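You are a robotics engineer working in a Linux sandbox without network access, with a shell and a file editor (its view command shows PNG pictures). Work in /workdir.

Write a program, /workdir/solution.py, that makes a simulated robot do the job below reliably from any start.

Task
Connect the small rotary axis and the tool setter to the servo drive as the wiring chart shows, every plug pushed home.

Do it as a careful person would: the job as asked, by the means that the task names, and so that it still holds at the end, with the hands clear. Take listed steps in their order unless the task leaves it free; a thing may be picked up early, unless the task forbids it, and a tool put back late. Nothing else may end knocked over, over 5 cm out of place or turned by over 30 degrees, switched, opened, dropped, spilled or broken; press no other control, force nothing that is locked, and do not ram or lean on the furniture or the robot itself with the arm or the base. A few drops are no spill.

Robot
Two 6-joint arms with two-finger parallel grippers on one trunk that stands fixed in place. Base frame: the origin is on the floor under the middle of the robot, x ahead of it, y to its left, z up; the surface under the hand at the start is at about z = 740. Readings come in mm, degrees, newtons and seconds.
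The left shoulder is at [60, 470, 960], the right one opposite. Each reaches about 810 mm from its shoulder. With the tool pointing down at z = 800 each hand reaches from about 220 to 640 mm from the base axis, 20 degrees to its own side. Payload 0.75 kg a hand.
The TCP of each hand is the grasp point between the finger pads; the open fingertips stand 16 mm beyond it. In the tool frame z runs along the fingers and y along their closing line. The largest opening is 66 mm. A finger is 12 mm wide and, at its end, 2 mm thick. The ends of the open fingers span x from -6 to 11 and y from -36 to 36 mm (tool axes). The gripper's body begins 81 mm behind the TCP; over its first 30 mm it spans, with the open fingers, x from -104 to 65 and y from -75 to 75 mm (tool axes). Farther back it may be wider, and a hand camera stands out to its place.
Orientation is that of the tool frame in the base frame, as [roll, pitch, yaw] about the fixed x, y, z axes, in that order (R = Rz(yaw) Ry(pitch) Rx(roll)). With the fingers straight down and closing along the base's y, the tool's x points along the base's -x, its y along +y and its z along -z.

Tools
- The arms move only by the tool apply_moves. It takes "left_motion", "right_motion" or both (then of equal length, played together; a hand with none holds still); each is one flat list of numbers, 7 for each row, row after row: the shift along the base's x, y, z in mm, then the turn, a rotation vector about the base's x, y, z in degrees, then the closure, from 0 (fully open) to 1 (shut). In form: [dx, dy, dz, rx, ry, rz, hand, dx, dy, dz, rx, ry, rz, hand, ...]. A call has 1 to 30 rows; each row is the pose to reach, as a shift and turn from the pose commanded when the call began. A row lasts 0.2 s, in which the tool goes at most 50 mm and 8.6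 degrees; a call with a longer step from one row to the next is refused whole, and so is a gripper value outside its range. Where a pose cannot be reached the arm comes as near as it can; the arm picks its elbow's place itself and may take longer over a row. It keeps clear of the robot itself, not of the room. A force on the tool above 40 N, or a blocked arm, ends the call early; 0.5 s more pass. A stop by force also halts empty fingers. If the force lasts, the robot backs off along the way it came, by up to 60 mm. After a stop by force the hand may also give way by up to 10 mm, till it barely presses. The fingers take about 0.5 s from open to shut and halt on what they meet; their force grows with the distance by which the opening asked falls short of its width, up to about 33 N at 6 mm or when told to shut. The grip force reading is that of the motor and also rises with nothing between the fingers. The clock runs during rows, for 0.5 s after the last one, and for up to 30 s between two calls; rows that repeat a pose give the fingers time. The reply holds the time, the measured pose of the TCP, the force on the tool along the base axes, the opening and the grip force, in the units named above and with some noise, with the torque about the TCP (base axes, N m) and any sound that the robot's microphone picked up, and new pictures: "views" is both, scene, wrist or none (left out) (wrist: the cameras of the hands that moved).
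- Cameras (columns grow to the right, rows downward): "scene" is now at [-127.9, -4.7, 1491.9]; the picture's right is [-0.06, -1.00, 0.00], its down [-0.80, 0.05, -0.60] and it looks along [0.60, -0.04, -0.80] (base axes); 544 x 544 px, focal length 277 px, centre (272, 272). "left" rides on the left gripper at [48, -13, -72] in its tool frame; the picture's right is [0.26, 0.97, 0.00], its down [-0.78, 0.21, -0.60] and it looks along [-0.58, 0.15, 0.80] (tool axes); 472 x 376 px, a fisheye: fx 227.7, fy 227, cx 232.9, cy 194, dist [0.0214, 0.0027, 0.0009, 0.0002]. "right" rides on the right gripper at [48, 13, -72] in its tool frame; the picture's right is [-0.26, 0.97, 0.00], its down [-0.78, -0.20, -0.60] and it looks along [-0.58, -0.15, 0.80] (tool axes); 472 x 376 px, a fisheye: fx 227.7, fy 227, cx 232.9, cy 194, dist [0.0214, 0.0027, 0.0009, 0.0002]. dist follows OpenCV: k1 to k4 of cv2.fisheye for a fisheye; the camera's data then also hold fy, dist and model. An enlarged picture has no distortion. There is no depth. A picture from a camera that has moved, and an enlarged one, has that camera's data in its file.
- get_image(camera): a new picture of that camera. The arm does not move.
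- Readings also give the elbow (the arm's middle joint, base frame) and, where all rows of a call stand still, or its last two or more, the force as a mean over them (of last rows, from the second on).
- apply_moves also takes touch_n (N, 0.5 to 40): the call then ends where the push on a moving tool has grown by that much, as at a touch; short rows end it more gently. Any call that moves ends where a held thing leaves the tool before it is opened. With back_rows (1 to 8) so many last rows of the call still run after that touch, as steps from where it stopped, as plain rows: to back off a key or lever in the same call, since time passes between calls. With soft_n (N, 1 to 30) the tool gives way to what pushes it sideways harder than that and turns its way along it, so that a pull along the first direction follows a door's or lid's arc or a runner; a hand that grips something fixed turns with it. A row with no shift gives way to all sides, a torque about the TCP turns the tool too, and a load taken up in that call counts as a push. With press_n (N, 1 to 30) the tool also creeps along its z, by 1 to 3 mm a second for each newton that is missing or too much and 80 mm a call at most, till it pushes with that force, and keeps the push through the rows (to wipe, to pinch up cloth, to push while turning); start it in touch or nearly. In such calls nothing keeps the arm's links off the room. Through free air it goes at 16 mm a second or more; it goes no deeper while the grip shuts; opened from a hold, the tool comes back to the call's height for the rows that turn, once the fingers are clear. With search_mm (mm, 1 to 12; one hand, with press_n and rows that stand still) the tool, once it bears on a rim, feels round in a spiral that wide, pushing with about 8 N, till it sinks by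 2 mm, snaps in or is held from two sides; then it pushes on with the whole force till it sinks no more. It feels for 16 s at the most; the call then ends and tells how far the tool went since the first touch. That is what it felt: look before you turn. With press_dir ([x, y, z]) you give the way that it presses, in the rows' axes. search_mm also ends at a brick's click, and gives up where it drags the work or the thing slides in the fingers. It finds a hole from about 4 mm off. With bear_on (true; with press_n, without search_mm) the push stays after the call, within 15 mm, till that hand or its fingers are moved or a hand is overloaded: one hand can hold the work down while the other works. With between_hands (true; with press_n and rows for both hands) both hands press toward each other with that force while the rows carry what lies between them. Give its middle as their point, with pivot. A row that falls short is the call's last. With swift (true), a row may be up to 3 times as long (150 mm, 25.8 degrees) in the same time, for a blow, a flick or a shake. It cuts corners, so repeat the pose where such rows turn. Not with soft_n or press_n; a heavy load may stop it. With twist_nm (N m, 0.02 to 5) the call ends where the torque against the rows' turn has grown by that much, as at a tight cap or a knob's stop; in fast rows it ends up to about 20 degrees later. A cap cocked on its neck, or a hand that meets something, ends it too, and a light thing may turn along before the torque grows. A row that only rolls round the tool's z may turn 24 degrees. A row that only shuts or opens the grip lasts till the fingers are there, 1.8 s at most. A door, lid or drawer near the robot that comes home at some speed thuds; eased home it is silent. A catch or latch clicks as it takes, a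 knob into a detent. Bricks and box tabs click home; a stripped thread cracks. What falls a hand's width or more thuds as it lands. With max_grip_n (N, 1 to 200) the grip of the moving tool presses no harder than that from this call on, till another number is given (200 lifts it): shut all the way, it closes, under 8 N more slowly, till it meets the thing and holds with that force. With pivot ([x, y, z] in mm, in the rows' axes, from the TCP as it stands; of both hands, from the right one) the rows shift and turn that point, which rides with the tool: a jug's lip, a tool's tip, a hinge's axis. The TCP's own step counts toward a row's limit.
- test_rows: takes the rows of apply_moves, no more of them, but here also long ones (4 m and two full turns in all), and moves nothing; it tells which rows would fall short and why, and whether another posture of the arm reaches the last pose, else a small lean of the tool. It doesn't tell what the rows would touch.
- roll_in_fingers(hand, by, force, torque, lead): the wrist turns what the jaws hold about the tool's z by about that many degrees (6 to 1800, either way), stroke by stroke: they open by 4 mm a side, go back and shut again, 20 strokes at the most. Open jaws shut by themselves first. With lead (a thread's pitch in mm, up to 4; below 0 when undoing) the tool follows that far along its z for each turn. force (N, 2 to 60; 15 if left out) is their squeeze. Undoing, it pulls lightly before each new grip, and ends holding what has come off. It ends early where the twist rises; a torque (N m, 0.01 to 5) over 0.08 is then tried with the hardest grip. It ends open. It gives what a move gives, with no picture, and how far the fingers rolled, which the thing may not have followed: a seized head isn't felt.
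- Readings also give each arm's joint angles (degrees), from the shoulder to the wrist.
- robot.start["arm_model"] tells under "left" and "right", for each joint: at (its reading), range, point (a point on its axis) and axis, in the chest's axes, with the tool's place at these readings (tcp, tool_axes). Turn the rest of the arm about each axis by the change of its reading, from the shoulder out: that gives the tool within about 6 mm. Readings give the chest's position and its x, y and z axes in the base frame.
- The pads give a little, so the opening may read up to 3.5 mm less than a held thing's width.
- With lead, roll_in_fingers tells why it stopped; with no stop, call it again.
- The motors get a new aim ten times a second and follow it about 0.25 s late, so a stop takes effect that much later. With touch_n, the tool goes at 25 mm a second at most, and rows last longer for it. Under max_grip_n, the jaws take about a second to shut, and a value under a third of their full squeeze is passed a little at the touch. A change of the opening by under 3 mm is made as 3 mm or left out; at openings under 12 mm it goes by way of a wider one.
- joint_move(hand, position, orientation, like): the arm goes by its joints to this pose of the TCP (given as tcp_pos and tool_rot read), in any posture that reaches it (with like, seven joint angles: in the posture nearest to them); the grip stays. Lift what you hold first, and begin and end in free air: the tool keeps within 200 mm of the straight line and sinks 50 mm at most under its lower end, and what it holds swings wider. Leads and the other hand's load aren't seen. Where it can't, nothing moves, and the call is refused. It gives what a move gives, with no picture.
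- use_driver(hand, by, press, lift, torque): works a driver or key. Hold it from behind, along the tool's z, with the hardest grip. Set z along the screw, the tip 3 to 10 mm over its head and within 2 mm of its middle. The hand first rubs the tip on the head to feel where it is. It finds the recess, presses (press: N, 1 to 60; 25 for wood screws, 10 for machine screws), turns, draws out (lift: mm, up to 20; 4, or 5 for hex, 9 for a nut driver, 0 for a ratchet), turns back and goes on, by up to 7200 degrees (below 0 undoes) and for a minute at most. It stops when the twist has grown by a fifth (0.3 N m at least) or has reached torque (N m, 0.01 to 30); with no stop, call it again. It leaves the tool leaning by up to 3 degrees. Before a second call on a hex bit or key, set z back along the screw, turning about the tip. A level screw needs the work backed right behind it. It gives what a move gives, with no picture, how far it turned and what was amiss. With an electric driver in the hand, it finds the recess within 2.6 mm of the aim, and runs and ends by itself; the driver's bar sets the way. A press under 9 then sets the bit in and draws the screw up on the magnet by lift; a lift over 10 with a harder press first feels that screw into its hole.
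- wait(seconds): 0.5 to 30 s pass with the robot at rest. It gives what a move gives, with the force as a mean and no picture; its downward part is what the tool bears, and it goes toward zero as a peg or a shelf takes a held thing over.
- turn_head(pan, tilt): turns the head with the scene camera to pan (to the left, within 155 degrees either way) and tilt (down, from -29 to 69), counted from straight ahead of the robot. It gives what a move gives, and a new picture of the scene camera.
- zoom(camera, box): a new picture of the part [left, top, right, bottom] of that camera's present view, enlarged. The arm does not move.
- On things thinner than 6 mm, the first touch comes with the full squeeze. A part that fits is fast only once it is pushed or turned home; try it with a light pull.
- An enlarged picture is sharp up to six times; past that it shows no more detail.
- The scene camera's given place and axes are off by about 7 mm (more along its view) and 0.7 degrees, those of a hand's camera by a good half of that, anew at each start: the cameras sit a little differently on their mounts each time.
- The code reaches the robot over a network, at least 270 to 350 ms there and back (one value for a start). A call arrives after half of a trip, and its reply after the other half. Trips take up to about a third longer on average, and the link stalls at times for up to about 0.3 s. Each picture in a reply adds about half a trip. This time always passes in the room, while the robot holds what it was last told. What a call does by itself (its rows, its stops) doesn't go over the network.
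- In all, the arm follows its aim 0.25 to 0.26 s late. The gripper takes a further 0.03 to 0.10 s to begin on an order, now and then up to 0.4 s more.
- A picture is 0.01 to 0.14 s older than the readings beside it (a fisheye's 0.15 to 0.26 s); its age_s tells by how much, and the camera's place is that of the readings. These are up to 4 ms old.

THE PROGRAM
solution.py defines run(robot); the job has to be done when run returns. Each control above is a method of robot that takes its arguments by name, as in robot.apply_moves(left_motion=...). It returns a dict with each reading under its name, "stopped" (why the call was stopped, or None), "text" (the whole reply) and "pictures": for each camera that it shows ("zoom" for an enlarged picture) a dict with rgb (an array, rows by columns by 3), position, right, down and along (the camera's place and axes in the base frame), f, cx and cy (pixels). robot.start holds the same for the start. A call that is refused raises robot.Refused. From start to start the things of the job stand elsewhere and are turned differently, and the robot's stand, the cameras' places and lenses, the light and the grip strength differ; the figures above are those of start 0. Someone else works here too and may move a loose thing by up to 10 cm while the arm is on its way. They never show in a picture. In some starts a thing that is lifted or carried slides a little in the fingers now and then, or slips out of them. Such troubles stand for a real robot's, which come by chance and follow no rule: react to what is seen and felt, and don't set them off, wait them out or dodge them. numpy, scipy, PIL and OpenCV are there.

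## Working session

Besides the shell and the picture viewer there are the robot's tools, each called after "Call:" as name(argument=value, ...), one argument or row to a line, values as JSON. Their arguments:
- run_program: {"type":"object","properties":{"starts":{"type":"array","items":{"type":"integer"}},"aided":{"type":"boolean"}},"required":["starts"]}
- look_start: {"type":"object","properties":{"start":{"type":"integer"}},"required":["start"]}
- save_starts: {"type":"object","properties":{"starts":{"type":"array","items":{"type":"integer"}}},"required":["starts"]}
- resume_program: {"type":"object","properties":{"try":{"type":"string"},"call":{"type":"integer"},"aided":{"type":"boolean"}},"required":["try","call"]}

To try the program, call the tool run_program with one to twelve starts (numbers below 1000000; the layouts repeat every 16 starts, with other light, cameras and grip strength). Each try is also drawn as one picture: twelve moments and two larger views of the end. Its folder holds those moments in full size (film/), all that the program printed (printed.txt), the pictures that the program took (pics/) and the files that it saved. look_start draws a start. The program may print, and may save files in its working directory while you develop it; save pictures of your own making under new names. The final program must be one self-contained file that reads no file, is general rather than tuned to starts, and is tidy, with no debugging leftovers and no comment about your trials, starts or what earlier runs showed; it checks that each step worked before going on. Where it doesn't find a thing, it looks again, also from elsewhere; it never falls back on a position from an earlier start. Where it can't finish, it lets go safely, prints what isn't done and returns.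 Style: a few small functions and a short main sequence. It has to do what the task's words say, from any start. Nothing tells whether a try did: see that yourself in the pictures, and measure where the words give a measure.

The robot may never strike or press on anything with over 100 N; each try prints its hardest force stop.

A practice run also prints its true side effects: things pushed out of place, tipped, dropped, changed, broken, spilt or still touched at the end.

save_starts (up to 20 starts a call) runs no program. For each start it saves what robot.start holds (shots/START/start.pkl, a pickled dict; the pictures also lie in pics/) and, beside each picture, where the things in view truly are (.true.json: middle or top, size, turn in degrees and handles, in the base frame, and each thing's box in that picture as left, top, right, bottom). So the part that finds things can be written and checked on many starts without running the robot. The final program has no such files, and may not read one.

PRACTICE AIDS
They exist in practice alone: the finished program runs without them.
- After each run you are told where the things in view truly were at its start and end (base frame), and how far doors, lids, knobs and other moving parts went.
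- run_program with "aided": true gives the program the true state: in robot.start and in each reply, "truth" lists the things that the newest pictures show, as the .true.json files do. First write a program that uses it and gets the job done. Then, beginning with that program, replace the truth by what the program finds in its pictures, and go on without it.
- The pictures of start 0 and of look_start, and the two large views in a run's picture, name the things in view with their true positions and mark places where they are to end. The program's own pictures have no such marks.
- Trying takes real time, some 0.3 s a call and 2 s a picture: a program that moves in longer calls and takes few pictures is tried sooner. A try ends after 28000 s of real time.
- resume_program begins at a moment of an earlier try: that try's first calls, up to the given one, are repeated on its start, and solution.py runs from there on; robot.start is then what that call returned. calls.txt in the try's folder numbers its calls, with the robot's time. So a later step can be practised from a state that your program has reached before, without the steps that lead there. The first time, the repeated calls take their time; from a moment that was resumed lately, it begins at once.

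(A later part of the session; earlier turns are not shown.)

View /workdir/dev/m0.png

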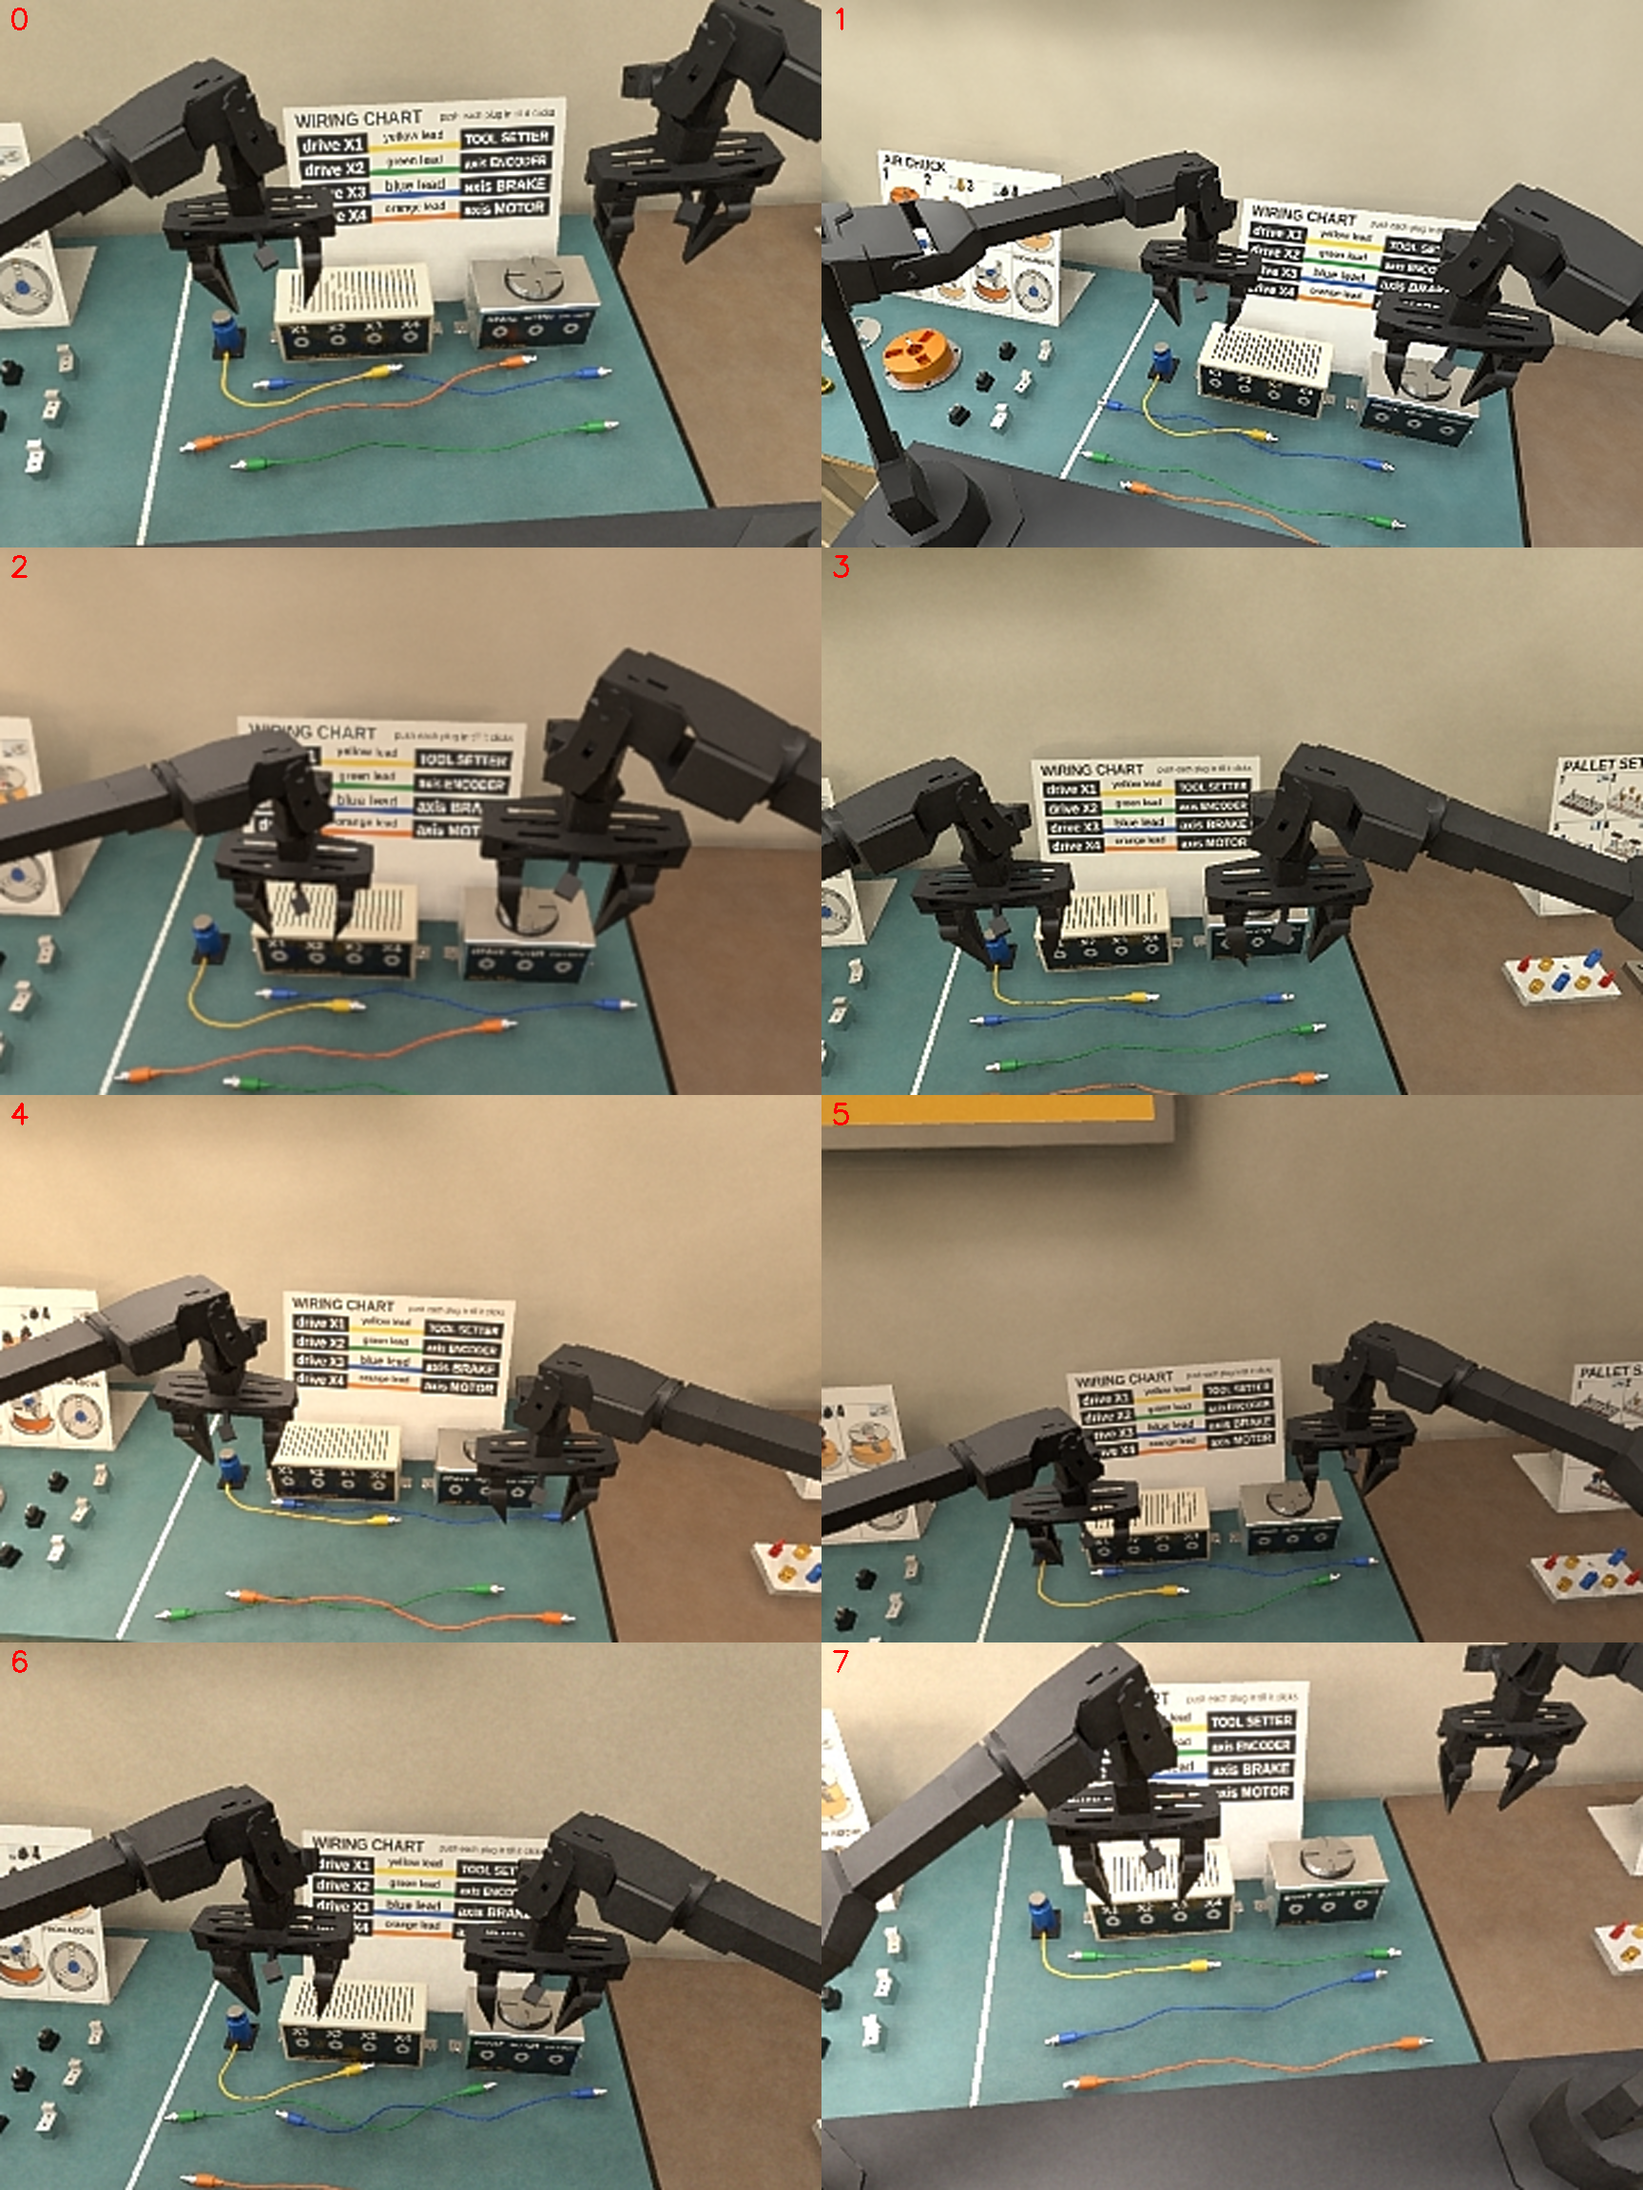

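View /workdir/dev/m1.png

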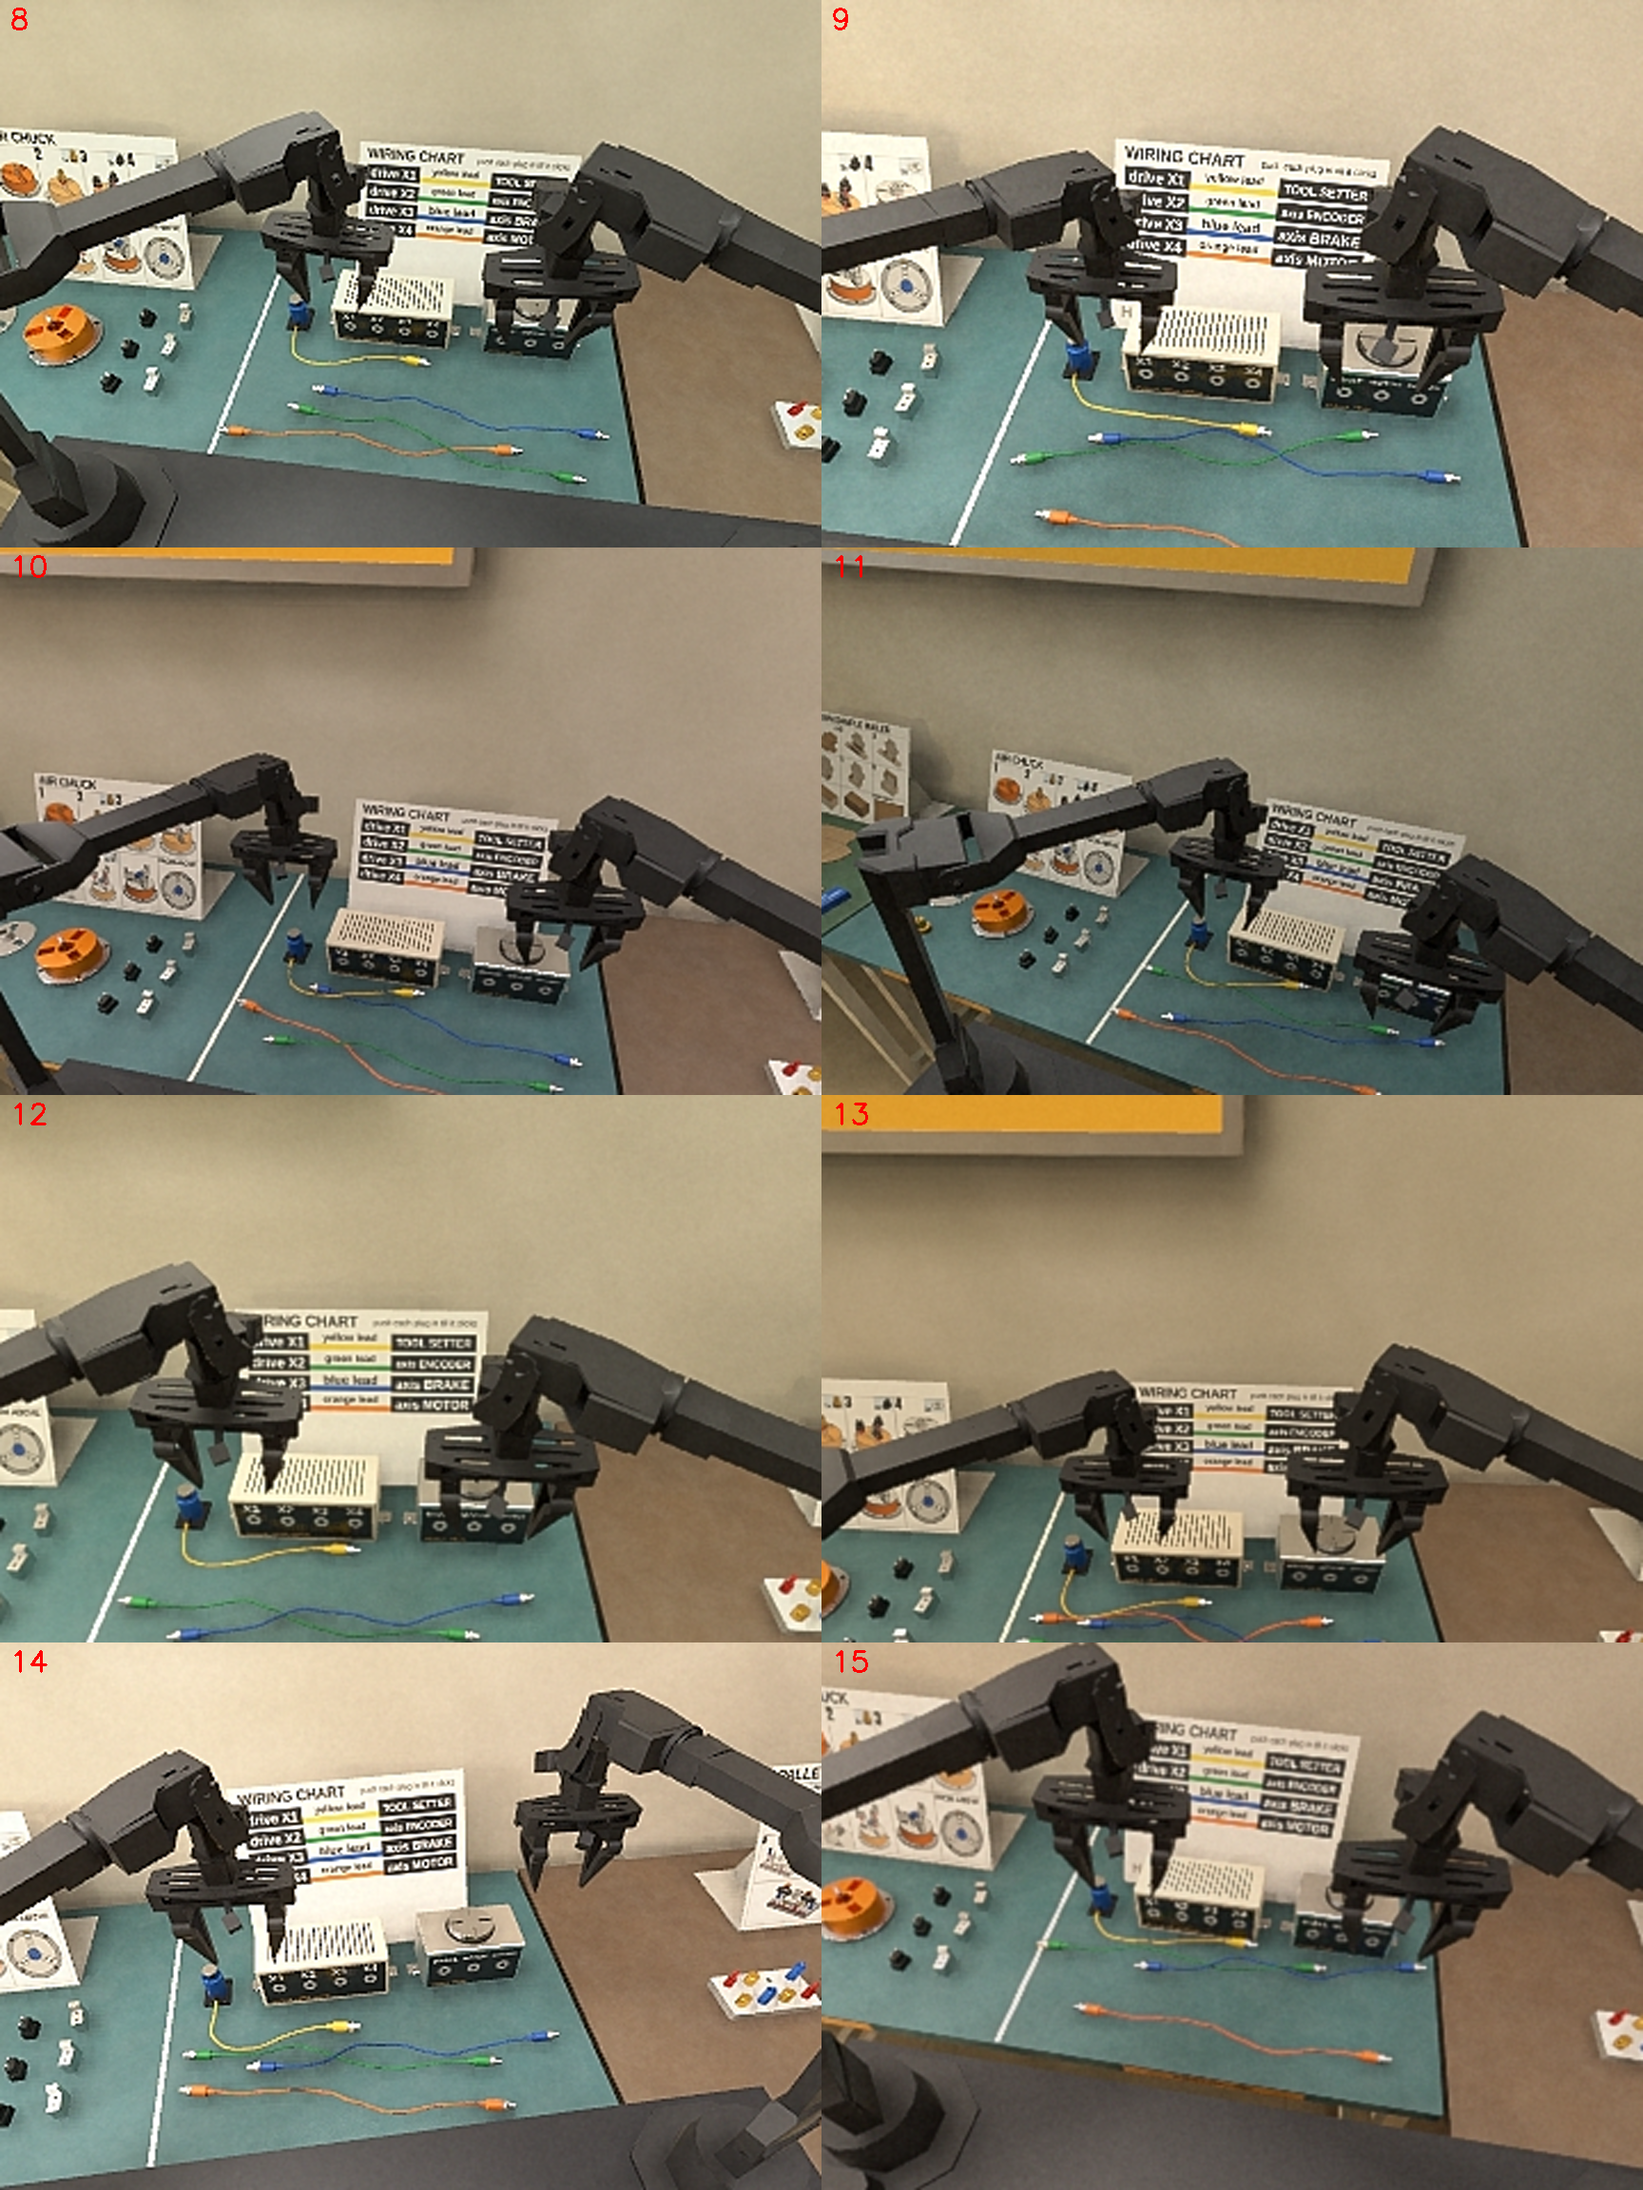

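```bash
cd /workdir; cat > solution.py <<'E'
import numpy as np, pickle
def proj(p,P):
    d=np.array(P)-p['position']
    z=d@p['along']
    return np.array([p['cx']+p['f']*(d@p['right'])/z,p['cy']+p['f']*(d@p['down'])/z])
def run(robot):
    s=robot.start
    L=np.array([300,430,1080])-s['left_tcp_pos']; R=np.array([300,-430,1080])-s['right_tcp_pos']
    n=10
    r=robot.apply_moves(left_motion=[float(v) for i in range(1,n+1) for v in [*(L*i/n),0,0,0,0]],right_motion=[float(v) for i in range(1,n+1) for v in [*(R*i/n),0,0,0,0]],views='scene')
    print(r['text'])
    r=robot.turn_head(pan=0,tilt=47)
    p=r['pictures']['scene']
    out=[r]
    for P,h in (([560,0,780],120),([570,80,780],50),([570,-170,780],50),([700,0,900],70)):
        c=proj(p,P)
        z=robot.zoom(camera='scene',box=[int(c[0]-h),int(c[1]-h),int(c[0]+h),int(c[1]+h)])
        print(z['text'], {k:(v if k!='rgb' else v.shape) for k,v in z['pictures']['zoom'].items()})
        out.append(z)
    pickle.dump(out,open('out.pkl','wb'))
E
```

```text
(no output)
```

Call:
run_program(
  starts=[0],
  aided=true,
)

```text
start 0: the program ran to its end; ended at 6 s after 6 calls; force stops 0; side effects: none; picture: runs/002_start0/film.png
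truly, at the start (base frame, mm): orange lead middle [417.0, -2.0, 744.0]; orange plug middle [360.0, 233.0, 748.0], turned 15.0 degrees; orange plug middle [477.0, -235.0, 748.0], turned 8.0 degrees; green lead middle [337.0, -83.0, 743.0]; green plug middle [323.0, 159.0, 748.0], turned 3.0 degrees; green plug middle [352.0, -325.0, 748.0], turned 3.0 degrees; blue lead middle [453.0, -103.0, 743.0]; blue plug middle [460.0, 137.0, 748.0], turned 3.0 degrees; blue plug middle [447.0, -343.0, 748.0], turned 2.0 degrees; yellow lead middle [455.0, 131.0, 744.0]; yellow plug middle [471.0, -29.0, 751.0], turned 66.0 degrees
truly, at the end (base frame, mm): orange lead middle [417.0, -2.0, 744.0]; orange plug middle [360.0, 233.0, 748.0], turned 15.0 degrees; orange plug middle [477.0, -235.0, 748.0], turned 8.0 degrees; green lead middle [337.0, -83.0, 743.0]; green plug middle [323.0, 159.0, 748.0], turned 3.0 degrees; green plug middle [352.0, -325.0, 748.0], turned 3.0 degrees; blue lead middle [453.0, -103.0, 743.0]; blue plug middle [460.0, 137.0, 748.0], turned 3.0 degrees; blue plug middle [447.0, -343.0, 748.0], turned 2.0 degrees; yellow lead middle [455.0, 131.0, 744.0]; yellow plug middle [471.0, -29.0, 751.0], turned 66.0 degrees; stepped top jaw middle [343.0, 445.0, 760.0], turned 3.0 degrees; master jaw middle [335.0, 530.0, 759.0], turned -6.0 degrees; stepped top jaw middle [428.0, 445.0, 760.0], turned -4.0 degrees; master jaw middle [420.0, 530.0, 759.0], turned 7.0 degrees; stepped top jaw middle [513.0, 445.0, 760.0], turned 9.0 degrees
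t: 2.7
left_tcp_pos: [303.5, 427.4, 1085.2]
left_tool_rot: [-179.9, -0.5, 179.9]
left_ft_force: [2.4, -0.4, 0.4]
left_torque: [-0.02, -0.09, 0.04]
left_finger_gap: 65.9
left_gripper_force: 0.1
left_joint angles: [9.7, -20.7, 0.0, 106.2, 0.2, 95.0, 9.6]
left_elbow: [11.0, 477.9, 1262.0]
right_tcp_pos: [301.4, -428.9, 1079.8]
right_tool_rot: [180.0, -1.4, -179.8]
right_ft_force: [2.9, 0.2, 1.8]
right_torque: [0.03, 0.07, 0.03]
right_finger_gap: 65.9
right_gripper_force: 0.1
right_joint angles: [9.5, -20.6, 0.0, 107.2, 0.2, 94.9, 9.3]
right_elbow: [10.8, -478.0, 1262.0]
left joints allow a turn about the tool's z of: [180.0, -160.0]
right joints allow a turn about the tool's z of: [160.0, -180.0]
chest position: [0.1, 0.1, 960.0]
chest axes: [[1.0, 0.0, 0.0], [0.0, 1.0, 0.0], [0.0, 0.0, 1.0]]
head pan, tilt: [-3.4, 52.8]
2.27 times; it has an f, cx and cy of its own {'position': array([-1.2170e+02,  1.0000e-01,  1.5004e+03]), 'right': array([ 6.e-04, -1.e+00,  0.e+00]), 'down': array([-7.308e-01, -5.000e-04, -6.826e-01]), 'along': array([ 6.826e-01,  4.000e-04, -7.308e-01]), 'f': 628.6, 'cx': 272.0, 'cy': 276.5, 'age_s': 0.04, 'rgb': (544, 544, 3)}
5.44 times; it has an f, cx and cy of its own {'position': array([-1.2170e+02,  1.0000e-01,  1.5004e+03]), 'right': array([ 6.e-04, -1.e+00,  0.e+00]), 'down': array([-7.308e-01, -5.000e-04, -6.826e-01]), 'along': array([ 6.826e-01,  4.000e-04, -7.308e-01]), 'f': 1508.6, 'cx': 397.1, 'cy': 293.8, 'age_s': 0.054, 'rgb': (544, 544, 3)}
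5.44 times; it has an f, cx and cy of its own {'position': array([-1.2170e+02,  1.0000e-01,  1.5004e+03]), 'right': array([ 6.e-04, -1.e+00,  0.e+00]), 'down': array([-7.308e-01, -5.000e-04, -6.826e-01]), 'along': array([ 6.826e-01,  4.000e-04, -7.308e-01]), 'f': 1508.6, 'cx': 16.3, 'cy': 293.8, 'age_s': 0.039, 'rgb': (544, 544, 3)}
3.89 times; it has an f, cx and cy of its own {'position': array([-1.2170e+02,  1.0000e-01,  1.5004e+03]), 'right': array([ 6.e-04, -1.e+00,  0.e+00]), 'down': array([-7.308e-01, -5.000e-04, -6.826e-01]), 'along': array([ 6.826e-01,  4.000e-04, -7.308e-01]), 'f': 1077.6, 'cx': 272.0, 'cy': 477.9, 'age_s': 0.036, 'rgb': (544, 544, 3)}
```

```bash
cd /workdir; ls -R runs/002_start0; cat runs/002_start0/calls.txt; python3 -c "
import pickle,cv2,numpy as np
o=pickle.load(open('runs/002_start0/out.pkl','rb'))
ims=[z['pictures']['zoom']['rgb'][:,:,::-1] for z in o[1:]]
cv2.imwrite('dev/a.png',cv2.resize(np.vstack([np.hstack(ims[:2]),np.hstack(ims[2:])]),None,fx=1.4,fy=1.4,interpolation=cv2.INTER_CUBIC))
print(o[2].keys()); print(o[2].get('truth'))
"
```

```text
runs/002_start0:
calls.txt
film
film.png
out.pkl
pics
printed.txt
solution.py

runs/002_start0/film:
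00_0s.png
01_0s.png
02_3s.png
03_3s.png
04_3s.png
05_3s.png
06_4s.png
07_4s.png
08_4s.png
09_4s.png
10_6s.png
11_6s.png

runs/002_start0/pics:
000_left.json
000_left.png
000_right.json
000_right.png
000_scene.json
000_scene.png
001_scene.json
001_scene.png
002_scene.json
002_scene.png
003_zoom.json
003_zoom.png
004_zoom.json
004_zoom.png
005_zoom.json
005_zoom.png
006_zoom.json
006_zoom.png
1 2.7 s apply_moves
2 4.3 s turn_head
3 4.7 s zoom
4 5.2 s zoom
5 5.6 s zoom
6 6.1 s zoom
dict_keys(['stopped', 'text', '5.44 times; it has an f, cx and cy of its own', 'truth', 'pictures'])
[{'name': 'orange lead', 'centre': [417.0, -2.0, 744.0], 'corners': [[367.0, 206.0, 748.0], [473.0, -206.0, 748.0], [473.0, -206.0, 748.0], [367.0, 206.0, 748.0]], 'top_z': 748.0}, {'name': 'orange plug', 'centre': [360.0, 233.0, 748.0], 'size': [17.0, 17.0, 57.0], 'yaw': 15.0, 'tilt': 90, 'foot_top_z': [738.0, 759.0]}, {'name': 'orange plug', 'centre': [477.0, -235.0, 748.0], 'size': [17.0, 17.0, 57.0], 'yaw': 8.0, 'tilt': 90, 'foot_top_z': [738.0, 759.0]}, {'name': 'green lead', 'centre': [337.0, -83.0, 743.0], 'corners': [[325.0, 130.0, 748.0], [350.0, -297.0, 748.0], [350.0, -297.0, 748.0], [325.0, 130.0, 748.0]], 'top_z': 748.0}, {'name': 'green plug', 'centre': [323.0, 159.0, 748.0], 'size': [17.0, 17.0, 57.0], 'yaw': 3.0, 'tilt': 90, 'foot_top_z': [738.0, 759.0]}, {'name': 'green plug', 'centre': [352.0, -325.0, 748.0], 'size': [17.0, 17.0, 57.0], 'yaw': 3.0, 'tilt': 90, 'foot_top_z': [738.0, 759.0]}, {'name': 'blue lead', 'centre': [453.0, -103.0, 743.0], 'corners': [[446.0, -314.0, 748.0], [446.0, -314.0, 748.0], [462.0, 108.0, 748.0], [462.0, 108.0, 748.0]], 'top_z': 748.0}, {'name': 'blue plug', 'centre': [460.0, 137.0, 748.0], 'size': [17.0, 17.0, 57.0], 'yaw': 3.0, 'tilt': 90, 'foot_top_z':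 [738.0, 759.0]}, {'name': 'blue plug', 'centre': [447.0, -343.0, 748.0], 'size': [17.0, 17.0, 57.0], 'yaw': 2.0, 'tilt': 90, 'foot_top_z': [738.0, 759.0]}, {'name': 'yellow lead', 'centre': [455.0, 131.0, 744.0], 'corners': [[468.0, -1.0, 747.0], [468.0, -1.0, 747.0], [520.0, 210.0, 755.0], [455.0, 208.0, 742.0]], 'top_z': 755.0}, {'name': 'yellow plug', 'centre': [471.0, -29.0, 751.0], 'size': [17.0, 17.0, 57.0], 'yaw': 66.0, 'tilt': 96, 'foot_top_z': [738.0, 763.0]}, {'name': 'stepped top jaw', 'centre': [343.0, 445.0, 760.0], 'size': [40.0, 18.0, 40.0], 'yaw': 3.0, 'tilt': 0, 'foot_top_z': [740.0, 780.0]}, {'name': 'master jaw', 'centre': [335.0, 530.0, 759.0], 'size': [31.0, 20.0, 38.0], 'yaw': -6.0, 'tilt': 0, 'foot_top_z': [740.0, 778.0]}, {'name': 'stepped top jaw', 'centre': [428.0, 445.0, 760.0], 'size': [40.0, 18.0, 40.0], 'yaw': -4.0, 'tilt': 0, 'foot_top_z': [740.0, 780.0]}, {'name': 'master jaw', 'centre': [420.0, 530.0, 759.0], 'size': [31.0, 20.0, 38.0], 'yaw': 7.0, 'tilt': 0, 'foot_top_z': [740.0, 778.0]}, {'name': 'stepped top jaw', 'centre': [513.0, 445.0, 760.0], 'size': [40.0, 18.0, 40.0], 'yaw': 9.0, 'tilt': 0, 'foot_top_z': [740.0, 780.0]}]
```

View /workdir/dev/a.png

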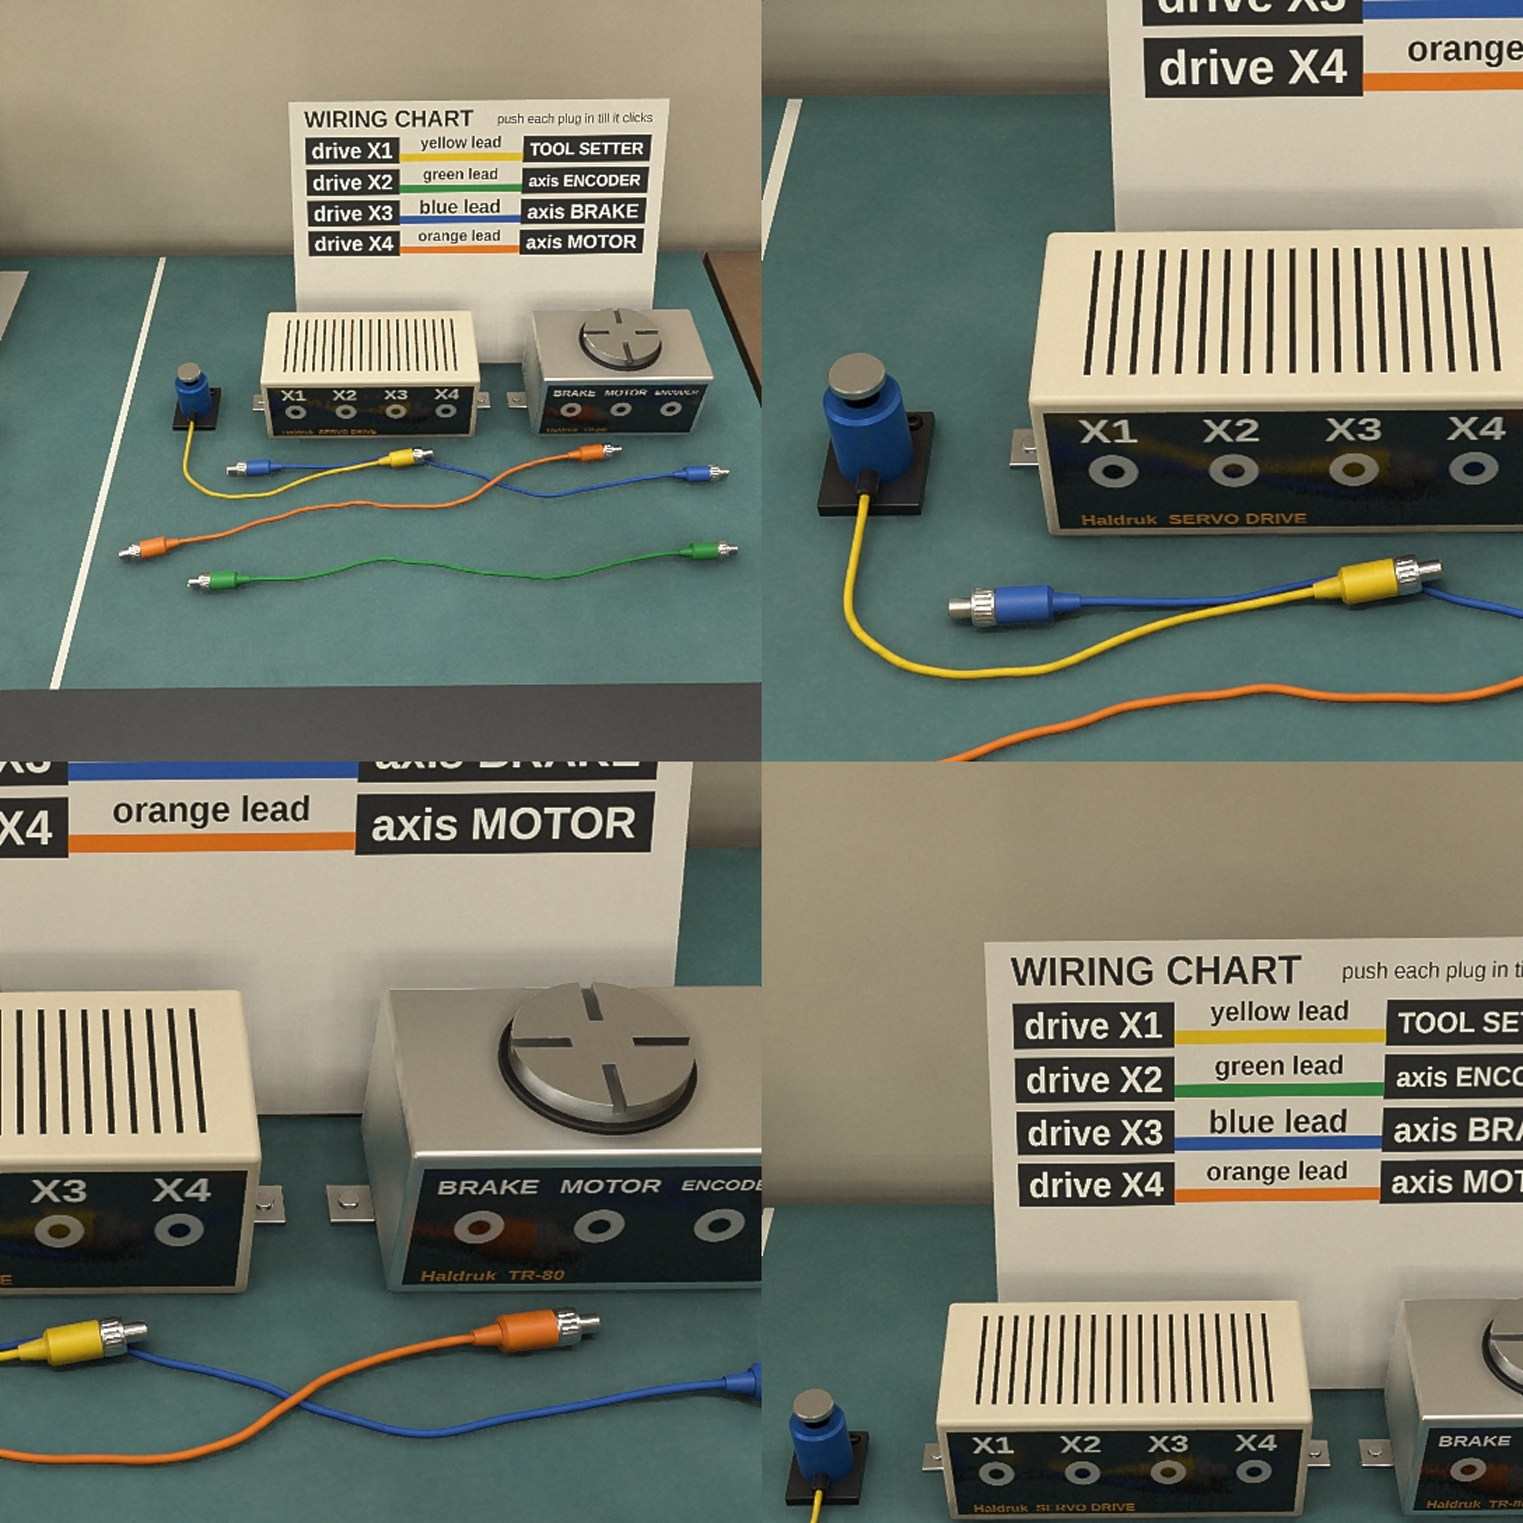

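```bash
cd /workdir; cat > solution.py <<'E'
import numpy as np, pickle
def proj(p,P):
    d=np.array(P)-p['position']
    z=d@p['along']
    return np.array([p['cx']+p['f']*(d@p['right'])/z,p['cy']+p['f']*(d@p['down'])/z])
def zoom(robot,p,P,half):
    c=proj(p,P); h=half*p['f']/((np.array(P)-p['position'])@p['along'])
    return robot.zoom(camera='scene',box=[int(c[0]-h),int(c[1]-h),int(c[0]+h),int(c[1]+h)])
def run(robot):
    s=robot.start
    L=np.array([280,470,1080])-s['left_tcp_pos']; R=np.array([280,-470,1080])-s['right_tcp_pos']
    n=10
    r=robot.apply_moves(left_motion=[float(v) for i in range(1,n+1) for v in [*(L*i/n),0,0,0,0]],right_motion=[float(v) for i in range(1,n+1) for v in [*(R*i/n),0,0,0,0]])
    r=robot.turn_head(pan=0,tilt=50)
    p=r['pictures']['scene']
    out=[r]
    out.append(zoom(robot,p,[520,20,780],500))
    t=[x for x in out[-1]['truth'] if x['name']=='yellow lead'][0]
    c=max(t['corners'],key=lambda q:q[2])
    print(t)
    for P,h in (([c[0]+20,c[1]-170,780],170),([c[0]+20,c[1]-410,780],170),([c[0]+170,c[1]-260,900],240)):
        out.append(zoom(robot,p,P,h))
    pickle.dump(out,open('out.pkl','wb'))
E
```

```text
(no output)
```

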